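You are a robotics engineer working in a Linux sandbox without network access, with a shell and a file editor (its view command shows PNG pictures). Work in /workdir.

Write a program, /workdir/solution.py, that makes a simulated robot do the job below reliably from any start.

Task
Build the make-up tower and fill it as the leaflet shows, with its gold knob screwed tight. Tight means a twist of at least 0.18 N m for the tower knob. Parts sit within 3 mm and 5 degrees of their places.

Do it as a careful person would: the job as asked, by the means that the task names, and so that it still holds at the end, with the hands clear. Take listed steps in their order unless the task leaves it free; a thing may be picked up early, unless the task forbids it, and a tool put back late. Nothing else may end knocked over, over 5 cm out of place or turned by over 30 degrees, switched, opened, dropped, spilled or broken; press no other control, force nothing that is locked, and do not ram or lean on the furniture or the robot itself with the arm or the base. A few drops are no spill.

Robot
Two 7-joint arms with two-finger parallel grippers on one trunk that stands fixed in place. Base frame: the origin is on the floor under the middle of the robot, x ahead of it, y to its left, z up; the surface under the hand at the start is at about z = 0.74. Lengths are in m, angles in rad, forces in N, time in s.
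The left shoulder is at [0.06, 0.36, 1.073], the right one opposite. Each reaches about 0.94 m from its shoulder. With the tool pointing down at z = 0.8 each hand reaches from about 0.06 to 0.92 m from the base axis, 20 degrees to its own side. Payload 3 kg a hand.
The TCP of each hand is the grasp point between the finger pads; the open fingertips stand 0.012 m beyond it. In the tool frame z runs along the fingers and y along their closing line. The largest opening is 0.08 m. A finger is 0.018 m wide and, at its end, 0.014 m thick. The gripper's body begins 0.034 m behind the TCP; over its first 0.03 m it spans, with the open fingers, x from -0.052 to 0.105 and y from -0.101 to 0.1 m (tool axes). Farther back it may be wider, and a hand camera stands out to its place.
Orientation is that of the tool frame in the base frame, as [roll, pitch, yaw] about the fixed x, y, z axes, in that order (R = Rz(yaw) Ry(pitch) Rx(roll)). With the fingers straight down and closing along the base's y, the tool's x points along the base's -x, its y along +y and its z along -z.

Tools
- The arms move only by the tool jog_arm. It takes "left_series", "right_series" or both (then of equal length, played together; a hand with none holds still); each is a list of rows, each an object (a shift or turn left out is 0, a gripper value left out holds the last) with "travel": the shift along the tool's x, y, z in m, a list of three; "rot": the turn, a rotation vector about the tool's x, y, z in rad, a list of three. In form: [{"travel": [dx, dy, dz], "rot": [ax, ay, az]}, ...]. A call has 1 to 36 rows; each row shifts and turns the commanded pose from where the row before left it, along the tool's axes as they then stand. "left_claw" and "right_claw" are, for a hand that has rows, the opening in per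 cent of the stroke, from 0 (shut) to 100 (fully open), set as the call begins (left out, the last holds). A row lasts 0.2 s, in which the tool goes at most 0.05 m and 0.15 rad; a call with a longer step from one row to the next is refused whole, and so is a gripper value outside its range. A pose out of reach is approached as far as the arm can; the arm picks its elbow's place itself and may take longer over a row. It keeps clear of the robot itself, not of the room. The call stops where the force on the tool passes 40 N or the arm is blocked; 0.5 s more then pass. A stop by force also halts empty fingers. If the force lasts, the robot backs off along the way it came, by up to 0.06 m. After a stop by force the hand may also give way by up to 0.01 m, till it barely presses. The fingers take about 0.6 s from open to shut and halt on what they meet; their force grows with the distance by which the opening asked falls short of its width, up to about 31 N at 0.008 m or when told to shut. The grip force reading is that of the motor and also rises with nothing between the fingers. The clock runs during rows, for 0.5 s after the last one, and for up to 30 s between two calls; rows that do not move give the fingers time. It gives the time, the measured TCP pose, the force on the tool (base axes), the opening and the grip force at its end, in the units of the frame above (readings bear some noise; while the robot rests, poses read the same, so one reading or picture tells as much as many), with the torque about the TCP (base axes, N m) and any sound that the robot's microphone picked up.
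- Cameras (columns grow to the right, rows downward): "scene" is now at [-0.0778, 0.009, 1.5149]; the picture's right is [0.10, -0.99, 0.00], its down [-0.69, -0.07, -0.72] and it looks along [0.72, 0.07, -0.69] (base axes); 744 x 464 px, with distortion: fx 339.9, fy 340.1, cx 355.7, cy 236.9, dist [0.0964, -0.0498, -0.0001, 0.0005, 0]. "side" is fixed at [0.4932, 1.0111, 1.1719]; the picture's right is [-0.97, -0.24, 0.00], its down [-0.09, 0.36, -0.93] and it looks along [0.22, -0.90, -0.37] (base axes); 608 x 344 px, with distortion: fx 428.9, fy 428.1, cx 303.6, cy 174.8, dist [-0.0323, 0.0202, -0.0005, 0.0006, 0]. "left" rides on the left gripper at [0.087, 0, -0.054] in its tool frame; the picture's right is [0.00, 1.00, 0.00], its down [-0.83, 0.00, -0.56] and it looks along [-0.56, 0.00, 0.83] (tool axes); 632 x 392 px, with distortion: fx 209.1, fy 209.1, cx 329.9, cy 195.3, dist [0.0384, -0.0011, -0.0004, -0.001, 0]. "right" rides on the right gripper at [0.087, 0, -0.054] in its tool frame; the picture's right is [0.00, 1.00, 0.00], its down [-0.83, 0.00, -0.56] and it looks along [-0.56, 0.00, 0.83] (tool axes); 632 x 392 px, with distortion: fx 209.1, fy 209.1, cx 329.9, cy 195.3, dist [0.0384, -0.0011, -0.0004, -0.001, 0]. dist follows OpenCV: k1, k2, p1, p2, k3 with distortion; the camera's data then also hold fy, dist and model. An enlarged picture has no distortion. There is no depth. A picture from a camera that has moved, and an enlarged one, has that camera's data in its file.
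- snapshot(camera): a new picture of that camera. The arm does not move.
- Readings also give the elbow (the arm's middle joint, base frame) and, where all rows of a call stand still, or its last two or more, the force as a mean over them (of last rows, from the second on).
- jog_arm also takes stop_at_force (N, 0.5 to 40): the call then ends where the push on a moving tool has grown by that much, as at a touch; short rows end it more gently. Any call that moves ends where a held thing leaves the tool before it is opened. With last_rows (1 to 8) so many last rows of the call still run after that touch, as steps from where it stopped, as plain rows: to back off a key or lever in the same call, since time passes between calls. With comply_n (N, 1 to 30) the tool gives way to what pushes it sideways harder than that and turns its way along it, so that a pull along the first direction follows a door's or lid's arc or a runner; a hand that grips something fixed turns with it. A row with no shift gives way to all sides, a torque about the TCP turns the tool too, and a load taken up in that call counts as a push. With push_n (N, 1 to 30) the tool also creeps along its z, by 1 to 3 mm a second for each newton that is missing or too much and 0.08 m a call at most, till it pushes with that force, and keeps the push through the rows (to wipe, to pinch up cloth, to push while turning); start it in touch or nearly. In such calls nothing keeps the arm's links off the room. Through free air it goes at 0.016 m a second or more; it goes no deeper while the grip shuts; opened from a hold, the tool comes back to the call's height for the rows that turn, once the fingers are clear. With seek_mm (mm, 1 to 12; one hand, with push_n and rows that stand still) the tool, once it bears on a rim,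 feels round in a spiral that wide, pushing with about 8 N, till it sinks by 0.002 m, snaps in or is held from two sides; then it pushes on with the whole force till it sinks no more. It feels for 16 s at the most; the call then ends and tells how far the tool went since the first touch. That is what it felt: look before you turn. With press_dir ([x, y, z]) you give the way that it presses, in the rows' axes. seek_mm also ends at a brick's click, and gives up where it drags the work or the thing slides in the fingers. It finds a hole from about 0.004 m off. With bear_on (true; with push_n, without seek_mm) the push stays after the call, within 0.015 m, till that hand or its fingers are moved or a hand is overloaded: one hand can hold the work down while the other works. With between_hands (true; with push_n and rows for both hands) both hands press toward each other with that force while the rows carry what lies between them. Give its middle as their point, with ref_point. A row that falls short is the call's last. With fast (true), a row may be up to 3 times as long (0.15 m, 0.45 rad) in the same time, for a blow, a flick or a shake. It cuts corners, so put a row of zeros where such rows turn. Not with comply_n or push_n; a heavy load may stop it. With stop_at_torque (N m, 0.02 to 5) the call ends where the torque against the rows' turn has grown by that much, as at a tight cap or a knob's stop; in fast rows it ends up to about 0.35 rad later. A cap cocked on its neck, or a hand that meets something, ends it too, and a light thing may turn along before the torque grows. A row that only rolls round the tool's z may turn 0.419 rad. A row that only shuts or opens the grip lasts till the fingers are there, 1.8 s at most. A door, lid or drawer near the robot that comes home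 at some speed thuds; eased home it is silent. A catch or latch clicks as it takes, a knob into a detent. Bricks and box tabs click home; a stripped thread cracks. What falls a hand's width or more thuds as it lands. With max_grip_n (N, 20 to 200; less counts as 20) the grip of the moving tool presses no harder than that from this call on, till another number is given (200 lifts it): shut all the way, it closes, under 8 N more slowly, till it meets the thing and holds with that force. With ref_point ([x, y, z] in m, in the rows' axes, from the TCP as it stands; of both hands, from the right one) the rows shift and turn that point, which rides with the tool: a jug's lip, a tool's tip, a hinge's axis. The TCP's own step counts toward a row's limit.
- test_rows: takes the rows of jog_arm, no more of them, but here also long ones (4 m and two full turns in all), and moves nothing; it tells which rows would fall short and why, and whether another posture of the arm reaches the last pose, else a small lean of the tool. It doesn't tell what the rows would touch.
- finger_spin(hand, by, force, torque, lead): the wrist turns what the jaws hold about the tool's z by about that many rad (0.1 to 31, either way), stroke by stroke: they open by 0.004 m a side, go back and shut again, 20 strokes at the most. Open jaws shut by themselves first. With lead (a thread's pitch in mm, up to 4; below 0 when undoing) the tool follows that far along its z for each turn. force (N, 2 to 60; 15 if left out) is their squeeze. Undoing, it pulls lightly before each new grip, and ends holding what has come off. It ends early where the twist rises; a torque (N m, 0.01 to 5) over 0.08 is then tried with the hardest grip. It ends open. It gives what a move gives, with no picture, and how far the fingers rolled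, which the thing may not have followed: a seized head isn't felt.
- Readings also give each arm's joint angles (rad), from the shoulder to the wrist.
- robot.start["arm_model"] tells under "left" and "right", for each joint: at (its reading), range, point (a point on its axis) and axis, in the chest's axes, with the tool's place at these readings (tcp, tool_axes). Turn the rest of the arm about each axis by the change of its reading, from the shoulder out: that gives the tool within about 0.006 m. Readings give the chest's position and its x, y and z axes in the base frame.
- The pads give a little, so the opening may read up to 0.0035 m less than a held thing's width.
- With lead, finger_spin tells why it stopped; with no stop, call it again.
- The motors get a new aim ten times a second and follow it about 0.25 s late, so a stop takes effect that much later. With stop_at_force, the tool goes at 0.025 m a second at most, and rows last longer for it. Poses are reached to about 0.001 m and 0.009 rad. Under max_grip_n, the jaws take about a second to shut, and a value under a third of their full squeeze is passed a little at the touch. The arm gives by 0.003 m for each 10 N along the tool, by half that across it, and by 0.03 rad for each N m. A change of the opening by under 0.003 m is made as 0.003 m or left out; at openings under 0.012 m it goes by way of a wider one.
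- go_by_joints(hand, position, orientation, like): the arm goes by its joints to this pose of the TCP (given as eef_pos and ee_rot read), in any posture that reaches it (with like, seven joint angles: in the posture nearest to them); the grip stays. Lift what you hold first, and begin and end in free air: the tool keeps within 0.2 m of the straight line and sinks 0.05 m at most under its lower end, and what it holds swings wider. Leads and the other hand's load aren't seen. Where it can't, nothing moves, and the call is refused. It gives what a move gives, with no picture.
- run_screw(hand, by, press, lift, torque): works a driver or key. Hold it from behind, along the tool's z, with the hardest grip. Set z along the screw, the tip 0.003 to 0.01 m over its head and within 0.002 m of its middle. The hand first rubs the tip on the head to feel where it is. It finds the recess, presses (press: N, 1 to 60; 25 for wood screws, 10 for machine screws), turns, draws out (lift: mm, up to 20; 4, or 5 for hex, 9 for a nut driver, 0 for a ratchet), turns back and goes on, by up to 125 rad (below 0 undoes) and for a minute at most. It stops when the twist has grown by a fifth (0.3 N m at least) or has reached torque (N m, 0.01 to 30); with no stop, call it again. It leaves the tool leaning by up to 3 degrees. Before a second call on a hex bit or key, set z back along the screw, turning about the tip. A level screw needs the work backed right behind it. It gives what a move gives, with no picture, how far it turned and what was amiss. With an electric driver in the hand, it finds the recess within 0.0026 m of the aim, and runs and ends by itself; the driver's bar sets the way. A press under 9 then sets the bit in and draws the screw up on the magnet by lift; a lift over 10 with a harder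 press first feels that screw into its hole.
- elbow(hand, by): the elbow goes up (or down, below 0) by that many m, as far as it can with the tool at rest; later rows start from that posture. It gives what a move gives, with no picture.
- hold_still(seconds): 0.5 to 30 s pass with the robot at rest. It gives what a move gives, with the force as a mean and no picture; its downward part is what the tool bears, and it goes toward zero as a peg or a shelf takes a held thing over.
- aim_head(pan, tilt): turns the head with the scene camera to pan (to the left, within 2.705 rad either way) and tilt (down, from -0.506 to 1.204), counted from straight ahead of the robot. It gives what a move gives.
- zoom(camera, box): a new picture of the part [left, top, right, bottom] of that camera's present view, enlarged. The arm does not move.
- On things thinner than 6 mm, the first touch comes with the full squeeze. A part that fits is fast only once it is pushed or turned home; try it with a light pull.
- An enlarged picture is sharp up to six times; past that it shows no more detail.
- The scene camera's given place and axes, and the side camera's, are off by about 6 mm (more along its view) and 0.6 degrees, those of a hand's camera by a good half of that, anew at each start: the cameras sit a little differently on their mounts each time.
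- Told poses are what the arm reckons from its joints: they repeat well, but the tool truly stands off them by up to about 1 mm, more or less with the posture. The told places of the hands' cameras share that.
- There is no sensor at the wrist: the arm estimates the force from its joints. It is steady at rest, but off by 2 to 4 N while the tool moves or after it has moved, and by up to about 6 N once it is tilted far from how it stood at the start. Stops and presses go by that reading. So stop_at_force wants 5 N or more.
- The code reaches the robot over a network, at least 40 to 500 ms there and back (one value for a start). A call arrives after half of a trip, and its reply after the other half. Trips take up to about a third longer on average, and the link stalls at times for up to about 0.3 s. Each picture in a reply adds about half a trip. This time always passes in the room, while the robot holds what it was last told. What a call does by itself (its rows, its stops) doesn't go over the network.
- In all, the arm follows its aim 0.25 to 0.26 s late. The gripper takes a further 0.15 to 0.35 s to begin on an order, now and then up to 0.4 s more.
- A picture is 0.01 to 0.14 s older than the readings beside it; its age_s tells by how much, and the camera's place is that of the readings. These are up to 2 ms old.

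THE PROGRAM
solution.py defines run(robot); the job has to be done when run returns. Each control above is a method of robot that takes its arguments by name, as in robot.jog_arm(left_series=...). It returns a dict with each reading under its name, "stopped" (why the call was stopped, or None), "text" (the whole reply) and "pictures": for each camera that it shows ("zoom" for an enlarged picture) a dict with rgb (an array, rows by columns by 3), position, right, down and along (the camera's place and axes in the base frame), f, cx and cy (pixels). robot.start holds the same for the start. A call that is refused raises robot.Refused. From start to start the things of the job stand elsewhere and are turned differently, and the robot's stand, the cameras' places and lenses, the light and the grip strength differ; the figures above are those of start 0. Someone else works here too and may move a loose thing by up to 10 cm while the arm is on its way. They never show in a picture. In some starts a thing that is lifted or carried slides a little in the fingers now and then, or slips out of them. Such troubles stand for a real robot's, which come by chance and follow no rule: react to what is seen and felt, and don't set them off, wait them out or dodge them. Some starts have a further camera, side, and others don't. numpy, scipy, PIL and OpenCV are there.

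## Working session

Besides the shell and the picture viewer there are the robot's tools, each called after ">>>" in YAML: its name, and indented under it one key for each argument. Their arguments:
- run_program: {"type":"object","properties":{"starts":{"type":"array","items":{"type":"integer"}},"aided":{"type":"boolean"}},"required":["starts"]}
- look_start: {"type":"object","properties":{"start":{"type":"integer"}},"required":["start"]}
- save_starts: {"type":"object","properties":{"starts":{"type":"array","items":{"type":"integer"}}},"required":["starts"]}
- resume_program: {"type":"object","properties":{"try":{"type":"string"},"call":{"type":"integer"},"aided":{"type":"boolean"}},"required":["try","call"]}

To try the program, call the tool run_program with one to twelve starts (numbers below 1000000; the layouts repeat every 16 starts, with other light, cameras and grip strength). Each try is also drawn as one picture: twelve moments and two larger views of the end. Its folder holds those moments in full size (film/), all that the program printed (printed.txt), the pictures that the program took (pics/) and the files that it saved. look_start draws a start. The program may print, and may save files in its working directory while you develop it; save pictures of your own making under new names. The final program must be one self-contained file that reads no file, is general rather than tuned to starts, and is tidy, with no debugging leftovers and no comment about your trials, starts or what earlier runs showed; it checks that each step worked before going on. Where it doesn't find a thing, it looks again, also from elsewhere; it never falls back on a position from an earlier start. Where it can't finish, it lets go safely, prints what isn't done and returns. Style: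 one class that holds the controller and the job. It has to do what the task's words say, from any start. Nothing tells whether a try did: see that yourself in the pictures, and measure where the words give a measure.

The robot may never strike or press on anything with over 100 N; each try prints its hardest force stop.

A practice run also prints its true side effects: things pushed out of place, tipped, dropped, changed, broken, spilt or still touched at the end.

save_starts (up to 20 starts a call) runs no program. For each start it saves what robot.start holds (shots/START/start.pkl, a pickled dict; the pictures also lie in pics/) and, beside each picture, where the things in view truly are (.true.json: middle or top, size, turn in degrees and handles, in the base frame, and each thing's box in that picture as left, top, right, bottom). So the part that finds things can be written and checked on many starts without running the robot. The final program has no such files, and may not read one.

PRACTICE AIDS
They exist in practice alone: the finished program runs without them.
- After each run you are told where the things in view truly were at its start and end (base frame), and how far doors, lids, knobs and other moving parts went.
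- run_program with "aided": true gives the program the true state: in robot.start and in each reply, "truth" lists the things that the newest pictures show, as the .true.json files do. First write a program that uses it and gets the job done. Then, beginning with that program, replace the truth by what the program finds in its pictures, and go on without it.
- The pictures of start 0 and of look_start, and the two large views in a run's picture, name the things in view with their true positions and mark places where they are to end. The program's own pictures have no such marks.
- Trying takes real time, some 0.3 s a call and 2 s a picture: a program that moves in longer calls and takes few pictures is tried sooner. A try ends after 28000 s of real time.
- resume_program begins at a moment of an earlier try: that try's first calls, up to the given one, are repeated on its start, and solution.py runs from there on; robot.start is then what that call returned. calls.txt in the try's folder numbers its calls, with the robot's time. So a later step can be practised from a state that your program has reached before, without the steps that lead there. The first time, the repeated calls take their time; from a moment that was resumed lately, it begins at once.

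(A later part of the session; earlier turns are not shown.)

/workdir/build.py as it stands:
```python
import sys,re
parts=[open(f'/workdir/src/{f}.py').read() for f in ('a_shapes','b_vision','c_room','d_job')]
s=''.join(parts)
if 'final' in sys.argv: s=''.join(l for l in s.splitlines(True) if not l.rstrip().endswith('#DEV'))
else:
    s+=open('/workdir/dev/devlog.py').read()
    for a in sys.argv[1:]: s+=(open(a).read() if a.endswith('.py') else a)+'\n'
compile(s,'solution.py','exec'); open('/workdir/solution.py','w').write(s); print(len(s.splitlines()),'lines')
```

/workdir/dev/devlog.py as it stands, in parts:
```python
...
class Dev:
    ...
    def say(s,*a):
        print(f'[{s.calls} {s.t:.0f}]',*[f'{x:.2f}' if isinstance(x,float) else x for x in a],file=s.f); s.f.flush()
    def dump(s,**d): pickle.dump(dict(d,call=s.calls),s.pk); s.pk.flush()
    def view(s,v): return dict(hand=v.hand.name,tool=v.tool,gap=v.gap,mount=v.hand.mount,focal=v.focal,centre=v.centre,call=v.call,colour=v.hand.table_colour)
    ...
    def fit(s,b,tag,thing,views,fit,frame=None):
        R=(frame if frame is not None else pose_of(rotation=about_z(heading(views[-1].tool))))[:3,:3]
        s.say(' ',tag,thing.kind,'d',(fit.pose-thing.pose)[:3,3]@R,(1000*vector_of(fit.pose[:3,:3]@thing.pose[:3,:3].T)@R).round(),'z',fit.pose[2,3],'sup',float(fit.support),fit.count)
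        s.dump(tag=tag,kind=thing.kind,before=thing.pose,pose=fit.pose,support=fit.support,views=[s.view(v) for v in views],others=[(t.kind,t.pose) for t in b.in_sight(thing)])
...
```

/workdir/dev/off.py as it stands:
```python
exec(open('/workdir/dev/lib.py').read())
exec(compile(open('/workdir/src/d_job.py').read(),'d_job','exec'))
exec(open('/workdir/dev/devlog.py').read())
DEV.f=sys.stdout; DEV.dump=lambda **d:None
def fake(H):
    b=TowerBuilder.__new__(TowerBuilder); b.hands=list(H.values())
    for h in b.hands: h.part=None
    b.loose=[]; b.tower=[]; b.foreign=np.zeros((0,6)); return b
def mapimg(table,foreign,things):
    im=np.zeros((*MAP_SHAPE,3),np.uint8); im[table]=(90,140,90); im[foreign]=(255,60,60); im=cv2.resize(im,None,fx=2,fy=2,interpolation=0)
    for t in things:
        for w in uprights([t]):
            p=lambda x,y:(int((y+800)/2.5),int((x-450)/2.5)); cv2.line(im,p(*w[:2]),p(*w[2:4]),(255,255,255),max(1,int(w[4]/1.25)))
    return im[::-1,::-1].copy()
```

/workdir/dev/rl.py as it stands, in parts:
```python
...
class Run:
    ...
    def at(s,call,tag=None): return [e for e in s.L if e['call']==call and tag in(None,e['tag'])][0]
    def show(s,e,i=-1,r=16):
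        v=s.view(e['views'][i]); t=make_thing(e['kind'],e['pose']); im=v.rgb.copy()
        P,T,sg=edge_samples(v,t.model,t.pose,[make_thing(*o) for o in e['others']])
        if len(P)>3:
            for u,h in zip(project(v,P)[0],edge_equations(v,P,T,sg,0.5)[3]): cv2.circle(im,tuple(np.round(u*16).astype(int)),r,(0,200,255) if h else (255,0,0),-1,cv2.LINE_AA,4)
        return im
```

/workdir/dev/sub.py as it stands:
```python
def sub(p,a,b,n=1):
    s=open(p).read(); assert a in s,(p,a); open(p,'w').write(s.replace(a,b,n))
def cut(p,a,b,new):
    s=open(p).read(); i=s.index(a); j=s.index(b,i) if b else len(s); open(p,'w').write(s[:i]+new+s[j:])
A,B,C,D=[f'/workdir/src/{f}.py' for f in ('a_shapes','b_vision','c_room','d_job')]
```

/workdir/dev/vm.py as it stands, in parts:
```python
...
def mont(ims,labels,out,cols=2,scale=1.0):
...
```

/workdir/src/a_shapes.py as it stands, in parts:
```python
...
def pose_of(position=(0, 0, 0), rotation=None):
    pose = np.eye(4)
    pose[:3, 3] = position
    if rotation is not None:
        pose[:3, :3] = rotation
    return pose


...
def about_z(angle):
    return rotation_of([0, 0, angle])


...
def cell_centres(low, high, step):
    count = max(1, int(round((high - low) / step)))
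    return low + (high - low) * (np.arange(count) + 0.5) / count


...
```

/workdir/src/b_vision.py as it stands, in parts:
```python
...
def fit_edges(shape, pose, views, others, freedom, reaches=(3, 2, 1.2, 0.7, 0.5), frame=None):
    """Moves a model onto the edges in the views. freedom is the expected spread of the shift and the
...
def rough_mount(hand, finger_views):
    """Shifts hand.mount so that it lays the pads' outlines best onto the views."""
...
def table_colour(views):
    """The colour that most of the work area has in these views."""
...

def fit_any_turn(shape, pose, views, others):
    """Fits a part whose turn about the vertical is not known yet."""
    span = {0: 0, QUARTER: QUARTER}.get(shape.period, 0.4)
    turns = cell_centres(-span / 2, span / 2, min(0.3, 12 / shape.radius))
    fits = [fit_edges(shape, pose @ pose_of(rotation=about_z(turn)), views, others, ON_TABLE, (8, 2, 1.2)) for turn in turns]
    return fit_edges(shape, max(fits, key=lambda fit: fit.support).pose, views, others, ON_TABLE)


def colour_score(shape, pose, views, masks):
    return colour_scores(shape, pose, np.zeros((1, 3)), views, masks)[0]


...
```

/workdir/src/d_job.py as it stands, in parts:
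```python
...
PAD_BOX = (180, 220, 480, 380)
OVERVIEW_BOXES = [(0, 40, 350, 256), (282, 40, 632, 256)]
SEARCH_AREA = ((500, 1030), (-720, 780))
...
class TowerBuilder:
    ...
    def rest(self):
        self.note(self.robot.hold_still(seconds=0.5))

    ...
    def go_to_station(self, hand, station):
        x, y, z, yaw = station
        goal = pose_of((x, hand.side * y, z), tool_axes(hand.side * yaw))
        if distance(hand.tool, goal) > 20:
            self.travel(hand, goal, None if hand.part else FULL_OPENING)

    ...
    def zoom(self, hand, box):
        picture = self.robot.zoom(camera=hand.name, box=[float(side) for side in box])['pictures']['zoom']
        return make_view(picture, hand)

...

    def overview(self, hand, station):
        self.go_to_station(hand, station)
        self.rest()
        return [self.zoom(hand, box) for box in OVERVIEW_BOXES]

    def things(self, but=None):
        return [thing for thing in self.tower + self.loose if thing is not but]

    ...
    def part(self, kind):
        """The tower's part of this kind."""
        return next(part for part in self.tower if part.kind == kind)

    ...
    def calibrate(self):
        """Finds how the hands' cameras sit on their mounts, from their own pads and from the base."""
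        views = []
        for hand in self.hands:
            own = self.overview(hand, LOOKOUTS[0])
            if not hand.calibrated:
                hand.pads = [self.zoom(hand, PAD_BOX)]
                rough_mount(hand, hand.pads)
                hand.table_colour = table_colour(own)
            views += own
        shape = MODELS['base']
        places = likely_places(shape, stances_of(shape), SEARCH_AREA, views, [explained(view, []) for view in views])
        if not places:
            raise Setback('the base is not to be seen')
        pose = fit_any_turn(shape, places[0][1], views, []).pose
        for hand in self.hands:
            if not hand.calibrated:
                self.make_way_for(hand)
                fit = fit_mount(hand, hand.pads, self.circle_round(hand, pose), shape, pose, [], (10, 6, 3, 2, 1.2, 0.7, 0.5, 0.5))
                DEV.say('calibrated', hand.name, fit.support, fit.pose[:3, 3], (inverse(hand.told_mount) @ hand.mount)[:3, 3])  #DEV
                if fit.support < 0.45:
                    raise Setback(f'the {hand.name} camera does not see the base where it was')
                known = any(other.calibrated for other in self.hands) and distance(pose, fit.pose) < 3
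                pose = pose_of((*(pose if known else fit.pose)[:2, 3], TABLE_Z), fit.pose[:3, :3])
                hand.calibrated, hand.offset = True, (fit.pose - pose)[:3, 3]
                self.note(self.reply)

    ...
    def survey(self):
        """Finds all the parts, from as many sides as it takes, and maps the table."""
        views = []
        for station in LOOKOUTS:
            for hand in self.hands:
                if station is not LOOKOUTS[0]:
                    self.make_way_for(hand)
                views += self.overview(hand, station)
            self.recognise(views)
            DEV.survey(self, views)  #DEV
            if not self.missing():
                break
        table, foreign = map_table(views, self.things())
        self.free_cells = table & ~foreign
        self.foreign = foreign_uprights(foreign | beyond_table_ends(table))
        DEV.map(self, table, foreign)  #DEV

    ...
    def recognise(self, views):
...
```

View /tmp/m.png

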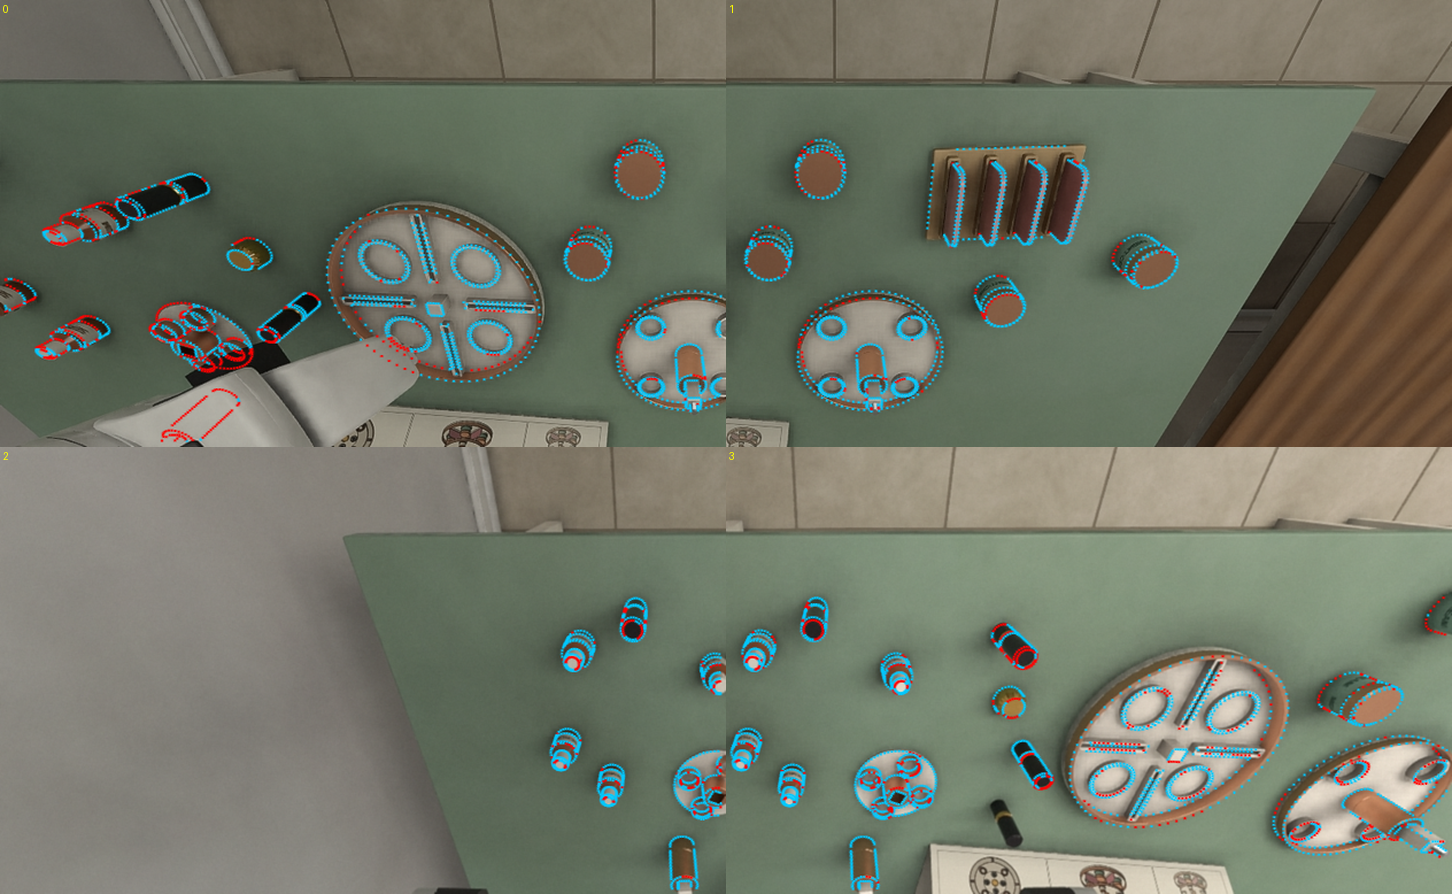

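```bash
cd /workdir; python - <<'E'
exec(open('dev/sub.py').read())
sub(D,"[(0, 40, 350, 256), (282, 40, 632, 256)]","[(0, 62, 350, 278), (282, 62, 632, 278)]")
cut(D,"    def overview","    def things",'''    def overview(self, lookout):
        """Views of the table from both hands; they take turns at the lookouts that lie close together."""
        views = []
        for hand in self.hands:
            for other in self.hands[::-1] if hand is self.hands[0] else self.hands:
                self.go_to_station(other, lookout if other is hand or lookout is LOOKOUTS[0] else PARKED)
            self.rest()
            views += [self.zoom(hand, box) for box in OVERVIEW_BOXES]
        return views

''')
cut(D,"        views = []\n        for hand in self.hands:\n            own =","        shape = MODELS['base']\n        places",'''        views = self.overview(LOOKOUTS[0])
        for hand in self.hands:
            if not hand.calibrated:
                hand.pads = [self.zoom(hand, PAD_BOX)]
                rough_mount(hand, hand.pads)
                hand.table_colour = table_colour([view for view in views if view.hand is hand])
''')
cut(D,"        for station in LOOKOUTS:","            self.recognise(views)","        for lookout in LOOKOUTS:\n            views += self.overview(lookout)\n")
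cut(B,"def fit_any_turn","def colour_score(",'''def fit_turned(shape, pose, turns, views, others, reaches):
    """The best of the fits that begin at these turns of a standing part."""
    fits = [fit_edges(shape, pose @ pose_of(rotation=about_z(turn)), views, others, ON_TABLE, reaches) for turn in turns]
    return max(fits, key=lambda fit: fit.support)


def fit_any_turn(shape, pose, views, others):
    """Fits a part whose turn about the vertical is known roughly or not at all."""
    span, step = {0: 0, QUARTER: QUARTER}.get(shape.period, 0.4), min(0.3, 12 / shape.radius)
    pose = fit_turned(shape, pose, cell_centres(-span / 2, span / 2, step), views, others, (8, 2, 1.2)).pose
    if shape.period:
        pose = fit_turned(shape, pose, np.linspace(-step, step, 7) / 2, views, others, (2, 1.2)).pose
    return fit_edges(shape, pose, views, others, ON_TABLE)


''')
sub('dev/devlog.py',"print(f'[{s.calls} {s.t:.0f}]'","print(f'[{s.calls} {s.t:.0f}'+(f' real {time.time()-s.t0:.0f}]' if a[0]=='PICK' else ']')")
E
python build.py
```

```text
1539 lines
```

>>> run_program:
  starts: [4,9]
  aided: true

```text
start 4: the program crashed; ended at 211 s after 105 calls; force stops 0; side effects: mt jar3 is still touched; picture: runs/012_start4/film.png
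truly, at the start (base frame, m): tower base middle [0.757, 0.067, 0.757], turned -93.0 degrees; cream pot middle [0.703, 0.623, 0.76], turned -98.0 degrees; divider middle [0.637, 0.518, 0.771], turned 2.0 degrees; cream pot middle [0.61, 0.29, 0.76], turned -124.0 degrees; divider middle [0.638, 0.483, 0.771], turned 2.0 degrees; cream pot middle [0.695, 0.236, 0.76], turned 165.0 degrees; divider middle [0.639, 0.448, 0.771], turned 2.0 degrees; cream pot middle [0.752, 0.483, 0.76], turned -140.0 degrees; divider middle [0.64, 0.413, 0.771], turned 2.0 degrees; tower column middle [0.922, -0.27, 0.784], turned -85.0 degrees; large tier middle [0.84, 0.345, 0.791], turned -90.0 degrees; small tier middle [0.816, -0.233, 0.755], turned -114.0 degrees; serum bottle middle [0.642, -0.378, 0.767], turned 155.0 degrees; black lipstick middle [0.632, -0.14, 0.774], turned 132.0 degrees; serum bottle middle [0.753, -0.404, 0.767], turned 168.0 degrees; black lipstick middle [0.852, -0.1, 0.774], turned 16.0 degrees
truly, at the end (base frame, m): tower base middle [0.658, 0.032, 0.757], turned -90.0 degrees; cream pot middle [0.703, 0.623, 0.76], turned -98.0 degrees; divider middle [0.637, 0.518, 0.771], turned 2.0 degrees; cream pot middle [0.61, 0.29, 0.76], turned -124.0 degrees; divider middle [0.638, 0.483, 0.771], turned 2.0 degrees; cream pot middle [0.695, 0.236, 0.76], turned 165.0 degrees; divider middle [0.639, 0.448, 0.771], turned 2.0 degrees; cream pot middle [0.611, 0.08, 0.874], turned 176.0 degrees; divider middle [0.64, 0.413, 0.771], turned 2.0 degrees; tower column middle [0.922, -0.27, 0.784], turned -85.0 degrees; large tier middle [0.84, 0.345, 0.791], turned -90.0 degrees; small tier middle [0.816, -0.233, 0.755], turned -114.0 degrees; serum bottle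 middle [0.642, -0.378, 0.767], turned 155.0 degrees; black lipstick middle [0.632, -0.14, 0.774], turned 132.0 degrees; serum bottle middle [0.753, -0.404, 0.767], turned 168.0 degrees; black lipstick middle [0.852, -0.1, 0.774], turned 16.0 degrees
Traceback (most recent call last):
  File "solution.py", line 1492, in run
    TowerBuilder(robot).build()
    ~~~~~~~~~~~~~~~~~~~~~~~~~^^
  File "solution.py", line 1480, in build
    self.work()
    ~~~~~~~~~^^
  File "solution.py", line 1468, in work
    self.add(step)
    ~~~~~~~~^^^^^^
  File "solution.py", line 1458, in add
    self.put_in_tower(plan.hand, plan.put, step)
    ~~~~~~~~~~~~~~~~~^^^^^^^^^^^^^^^^^^^^^^^^^^^
  File "solution.py", line 1382, in put_in_tower
    goal = self.bring(hand, goal, step.depth, guide)
  File "solution.py", line 1331, in bring
    self.check_surroundings(hand, goal[:3, 3])
    ~~~~~~~~~~~~~~~~~~~~~~~^^^^^^^^^^^^^^^^^^^
  File "solution.py", line 1121, in check_surroundings
    score = colour_score(thing.model, thing.pose, [view], [explained(view, self.in_sight(thing))])
                                                                           ~~~~~~~~~~~~~^^^^^^^
  File "solution.py", line 1095, in in_sight
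    held = [make_thing(hand.part.kind, hand.tool @ hand.grip) for hand in self.hands if hand.part not in (None, but)]
                                                                                        ^^^^^^^^^^^^^^^^^^^^^^^^^^^^
ValueError: The truth value of an array with more than one element is ambiguous. Use a.any() or a.all()

start 9: the program ran to its end; ended at 306 s after 166 calls; force stops 0; side effects: none; picture: runs/012_start9/film.png
truly, at the start (base frame, m): tower base middle [0.803, 0.048, 0.757], turned -81.0 degrees; cream pot middle [0.824, 0.466, 0.76], turned -9.0 degrees; divider middle [0.668, 0.475, 0.771], turned -5.0 degrees; cream pot middle [0.571, 0.347, 0.76], turned -4.0 degrees; divider middle [0.665, 0.44, 0.771], turned -5.0 degrees; cream pot middle [0.707, 0.291, 0.76], turned -102.0 degrees; divider middle [0.662, 0.405, 0.771], turned -5.0 degrees; cream pot middle [0.621, 0.169, 0.76], turned -53.0 degrees; divider middle [0.659, 0.37, 0.771], turned -5.0 degrees; tower column middle [0.643, -0.141, 0.784], turned 57.0 degrees; large tier middle [0.84, 0.295, 0.791], turned -90.0 degrees; small tier middle [0.813, -0.231, 0.755], turned 118.0 degrees; serum bottle middle [0.7, -0.264, 0.767], turned 54.0 degrees; black lipstick middle [0.695, -0.337, 0.774], turned 178.0 degrees; serum bottle middle [0.627, -0.315, 0.767], turned 80.0 degrees; black lipstick middle [0.74, -0.34, 0.774], turned 75.0 degrees
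truly, at the end (base frame, m): tower base middle [0.672, 0.008, 0.757], turned 180.0 degrees; cream pot middle [0.783, 0.256, 0.775], turned -47.0 degrees; divider middle [0.668, 0.475, 0.771], turned -5.0 degrees; cream pot middle [0.719, 0.055, 0.772], turned -49.0 degrees; divider middle [0.665, 0.44, 0.771], turned -5.0 degrees; cream pot middle [0.625, -0.038, 0.772], turned -148.0 degrees; divider middle [0.662, 0.405, 0.771], turned -5.0 degrees; cream pot middle [0.626, 0.055, 0.772], turned -68.0 degrees; divider middle [0.659, 0.37, 0.771], turned -5.0 degrees; tower column middle [0.643, -0.141, 0.784], turned 57.0 degrees; large tier middle [0.84, 0.295, 0.791], turned -90.0 degrees; small tier middle [0.813, -0.231, 0.755], turned 118.0 degrees; serum bottle middle [0.7, -0.264, 0.767], turned 54.0 degrees; black lipstick middle [0.695, -0.337, 0.774], turned 178.0 degrees; serum bottle middle [0.627, -0.315, 0.767], turned 80.0 degrees; black lipstick middle [0.74, -0.34, 0.774], turned 75.0 degrees
Setback: the left hand was stopped on its way: stopped in row 14 (left hand): the held thing left the tool; the commanded pose is now the measured one.
```

```bash
cd /workdir; grep -n "survey" runs/012_start9/log.txt | cut -c1-330; sed -n '/PICK pot/,$p' runs/012_start9/log.txt | grep -v around | cut -c1-170 | tail -n 62
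```

```text
17:[44 77] survey bas79/91 (55/49) lar72/84 (72/82) sma71/84 (17/24) rac60/95 (26/70) div[0.37 0.34 0.15 0.74] col78/96 (33/42) pot77/83 pot75/85 pot80/79 pot75/72 lip58/86 lip53/86 lip63/73 lip49/77 bot74/91 bot69/89 bot68/88 bot61/87 kno70/77 missing {}
[82 164]   jog l 11 [626.  56. 887.] err [ 0.55 -1.11 -0.53] [ 4.  4. -6.] F [-0.7 -0.4 -0.4] gap 41.10 {} 
[86 167]   refit base d [-0.05  0.07 -0.04] [-1.  0.  0.] z 739.94 sup 0.87 455
[88 169]   grip pot d [ 0.06 -0.13 -0.06] [-4.  1.  0.] z 853.95 sup 0.87 84
[89 175]   jog l 11 [626.  56. 794.] err [-0.12  0.64 -0.16] [ 0. -5.  3.] F [-0.1 -0.5 -1.8] gap 41.10 {'orce': 9} 
[91 176]   grip pot d [ 0.17 -0.14 -0.07] [-2. -1. -0.] z 762.19 sup 0.85 84
[91 176]   refit base d [-0.14 -0.06  0.19] [-0. -1. -0.] z 740.13 sup 0.46 200
[92 180]   jog l 10 [626.  57. 780.] err [ 1.1  -1.1   4.27] [-2.  0. -0.] F [-1.   0.3 -0.1] gap 41.10 {'orce': 10} stopped in row 10 (left hand): the force on the tool 
[92 180]  PRESS pot [ 1.28  0.79 -0.73] [ 0. -5. -3.] F [-0.54 -0.9  -0.1 ]
[93 181]   jog l 1 [627.  56. 784.] err [0. 0. 0.] [ 2. -0.  0.] F [-1.2  0.3  0. ] gap 52.20 {'claw': 65.0} 
[94 183]   jog l 6 [627.  56. 867.] err [-1.1   0.5   0.06] [-0. -0. -0.] F [-1.  -0.6 -1.6] gap 52.20 {} 
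[96 184]   refit pot d [-0.44  0.23 -0.09] [ 1.  2. -0.] z 752.13 sup 0.97 102
[96 184 real 172] PICK pot left [707. 290. 740.] -> [625. -38. 752.] cost 2.32 tilt 0.00 yaws -0.52 -1.32
[97 189]   jog l 9 [707. 290. 867.] err [ 0.74 -0.12  0.31] [ 2. -0.  1.] F [-0.9  0.2 -0.2] gap 52.20 {'claw': 65.0} 
[101 192]   refit pot d [-0.64  0.54  0.19] [ 1. -1.  0.] z 740.15 sup 0.96 112
[102 198]   jog l 11 [707. 291. 772.] err [ 0.04  0.79 -0.02] [ 1.  1. -6.] F [-0.6  0.  -2. ] gap 52.20 {'orce': 9} 
[104 199]   refit pot d [ 0.25  0.19 -0.22] [-1.  0. -0.] z 739.93 sup 0.98 105
[105 201]   jog l 1 [707. 292. 772.] err [0.4 0.  0.1] [-1. -2. -0.] F [-0.1  0.1  0.5] gap 41.10 {'ip_n': 20, 'claw': 0.0} 
[107 203]   grip pot d [ 1.8  -0.16 -0.72] [-0. -2. -0.] z 739.21 sup 0.85 84
[108 208]   jog l 16 [625. -36. 888.] err [-1.93 -0.72 -1.83] [ 0.  5. -1.] F [-0.6  0.3 -1.5] gap 41.10 {} 
[112 211]   refit base d [ 0.2  -0.28 -0.33] [1. 1. 1.] z 739.80 sup 0.88 535
[114 213]   grip pot d [ 0.32 -0.07 -0.13] [-2. -1.  0.] z 852.77 sup 0.82 84
[115 218]   jog l 11 [625. -36. 795.] err [0.48 0.27 0.52] [-4. -1.  6.] F [-0.3 -0.2 -1.5] gap 41.10 {'orce': 9} 
[117 220]   grip pot d [-0.14  0.11  0.02] [0. 0. 0.] z 762.39 sup 0.82 83
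[117 220]   refit base d [0.   0.02 0.13] [-1.  0. -2.] z 739.93 sup 0.64 223
[118 222]   jog l 3 [625. -36. 795.] err [-0.25  0.42  0.24] [2. 1. 3.] F [ 0.1 -0.7 -1.2] gap 41.10 {} 
[119 223]   jog l 3 [625. -36. 795.] err [-0.05 -0.58  0.24] [ 2.  1. -5.] F [ 0.1  0.6 -1.9] gap 41.10 {} 
[120 225]   jog l 3 [625. -36. 795.] err [ 0.85 -0.28 -0.36] [2. 1. 4.] F [ 0.3 -0.1 -1.6] gap 41.10 {} 
[121 226]   jog l 3 [625. -36. 795.] err [-1.15 -0.08  0.54] [-5. -1. -3.] F [ 0.4  0.4 -2. ] gap 41.10 {} 
[122 229]   jog l 10 [624. -36. 780.] err [ 0.4  -0.8   4.24] [ 2. -5.  2.] F [ 0.7 -3.7 -0.3] gap 41.10 {'orce': 10} stopped in row 10 (left hand): the force on the tool
[122 229]  PRESS pot [ 0.87 -0.85 -0.75] [ 3. -6.  1.] F [ 3.76 -0.28 -0.3 ]
[123 231]   jog l 1 [624. -37. 785.] err [0.1 1.1 0.1] [-2.  9. -1.] F [-0.2 -0.8 -1.6] gap 52.20 {'claw': 65.0} 
[124 233]   jog l 6 [624. -36. 867.] err [-0.5   0.6   0.24] [ 2. -0.  0.] F [0.3 0.2 0. ] gap 52.20 {} 
[126 234]   refit pot d [-0.89 -0.81  0.15] [-1.  6. -0.] z 752.10 sup 0.97 102
[126 234 real 223] PICK pot left [570. 347. 740.] -> [719.  54. 752.] cost 2.40 tilt 0.00 yaws -0.26 -1.05
[127 238]   jog l 11 [570. 347. 867.] err [-0.06  0.09 -1.1 ] [ 2. -6. -3.] F [-1.5  0.5 -1.4] gap 52.20 {'claw': 65.0} 
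[131 242]   refit pot d [0.27 0.45 0.21] [-0.  1.  0.] z 739.93 sup 0.93 112
[132 247]   jog l 11 [571. 347. 772.] err [0.02 0.33 0.1 ] [-3.  1.  4.] F [ 0.5 -0.4 -0.7] gap 52.20 {'orce': 9} 
[134 249]   refit pot d [0.15 0.3  0.2 ] [ 1.  1. -0.] z 740.13 sup 0.97 105
[135 251]   jog l 1 [571. 348. 772.] err [0.2 0.1 0.2] [-2.  0. -0.] F [ 0.4 -0.3  1. ] gap 40.70 {'ip_n': 20, 'claw': 0.0} 
[137 253]   grip pot d [ 1.43 -0.25 -0.63] [-3. -2. -0.] z 739.51 sup 0.89 82
[138 257]   jog l 16 [719.  55. 887.] err [ 0.09  0.02 -0.16] [ 2.  1. -3.] F [ 0.   0.2 -1. ] gap 40.70 {} 
[142 261]   refit base d [ 0.27  0.03 -0.07] [ 0. -2.  1.] z 739.86 sup 0.86 481
[144 263]   grip pot d [ 0.23 -0.07 -0.11] [-6. -1.  0.] z 854.40 sup 0.83 83
[145 268]   jog l 11 [718.  55. 795.] err [ 0.52 -0.19  0.09] [ 1. -3.  4.] F [ 0.2 -1.7 -0.8] gap 40.70 {'orce': 9} 
[147 269]   grip pot d [-0.13  0.    0.03] [-1.  0.  0.] z 762.23 sup 0.84 83
[147 269]   refit base d [ 0.1  -0.13  0.53] [-1.  0.  1.] z 740.39 sup 0.70 204
[148 272]   jog l 3 [718.  55. 795.] err [-0.05 -0.07 -0.15] [ 1. -2. -3.] F [-0.6 -1.  -0.1] gap 40.70 {} 
[149 274]   jog l 10 [718.  55. 780.] err [ 0.8  -0.6   4.25] [ 1. -0.  1.] F [-0.8  0.4  6.1] gap 40.70 {'orce': 10} 
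[149 274]  PRESS pot [ 1.03  0.25 -0.75] [-2. -2.  2.] F [-0.74 -0.5   6.1 ]
[150 276]   jog l 1 [719.  55. 784.] err [-0.1  0.  -0.1] [-1.  0. -2.] F [ 0.5 -0.4  0.5] gap 51.40 {'claw': 65.0} 
[151 278]   jog l 6 [719.  55. 867.] err [-0.6   0.   -3.65] [0. 0. 0.] F [ 0.1 -0.1 -0.9] gap 51.40 {} 
[153 280]   refit pot d [-0.71  0.21 -0.29] [ 2.  3. -0.] z 751.98 sup 0.97 102
[153 280 real 272] PICK pot left [823. 466. 740.] -> [719. -39. 752.] cost 3.79 tilt 0.00 yaws -0.52 -1.31
[154 284]   jog l 13 [823. 466. 867.] err [ 0.8  -0.09  1.32] [0. 5. 5.] F [-0.9  0.9  0.2] gap 51.40 {'claw': 65.0} 
[158 288]   refit pot d [0.89 0.73 0.19] [ 1.  0. -0.] z 739.93 sup 0.95 112
[159 293]   jog l 12 [824. 466. 772.] err [-0.33  0.64  0.8 ] [-6. -2. -4.] F [-0.4  0.1  0.2] gap 51.40 {'orce': 9} 
[161 294]   refit pot d [-0.09  0.19  0.37] [-1.  0.  0.] z 740.30 sup 0.99 104
[162 297]   jog l 1 [824. 466. 773.] err [0.  0.1 0.2] [-1. -0.  0.] F [-0.4  0.2  0.6] gap 41.40 {'ip_n': 20, 'claw': 0.0} 
[164 298]   grip pot d [ 1.38 -0.52 -0.59] [-11.  -3.  -0.] z 739.71 sup 0.87 87
[165 302]   jog l 20 [718. -38. 888.] err [ 47.77 228.13  -0.03] [   4.   -3. -358.] F [-2.4  0.4 -1.2] gap 19.60 {} stopped in row 14 (left hand): the held thing left th
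[165 302] SETBACK the left hand was stopped on its way: stopped in row 14 (left hand): the held thing left the tool; the commanded pose is now the measured one
[166 306]   jog l 14 [ 450.  480. 1150.] err [-0.4  -0.3   1.03] [-4. -5.  2.] F [ 0.6 -0.1 -0.1] gap 0.00 {} 
```

```bash
cd /workdir; python - <<'E'
exec(open('/workdir/dev/rl.py').read())
R=Run('012_start9')
mont([R.show(R.at(104)),R.show(R.at(107)),R.show(R.at(91,'refit')),R.show(R.at(117,'refit')),R.show(R.at(112)),R.show(R.at(126))],range(9),'/tmp/m.png',2,1.15)
E
```

```text
(no output)
```

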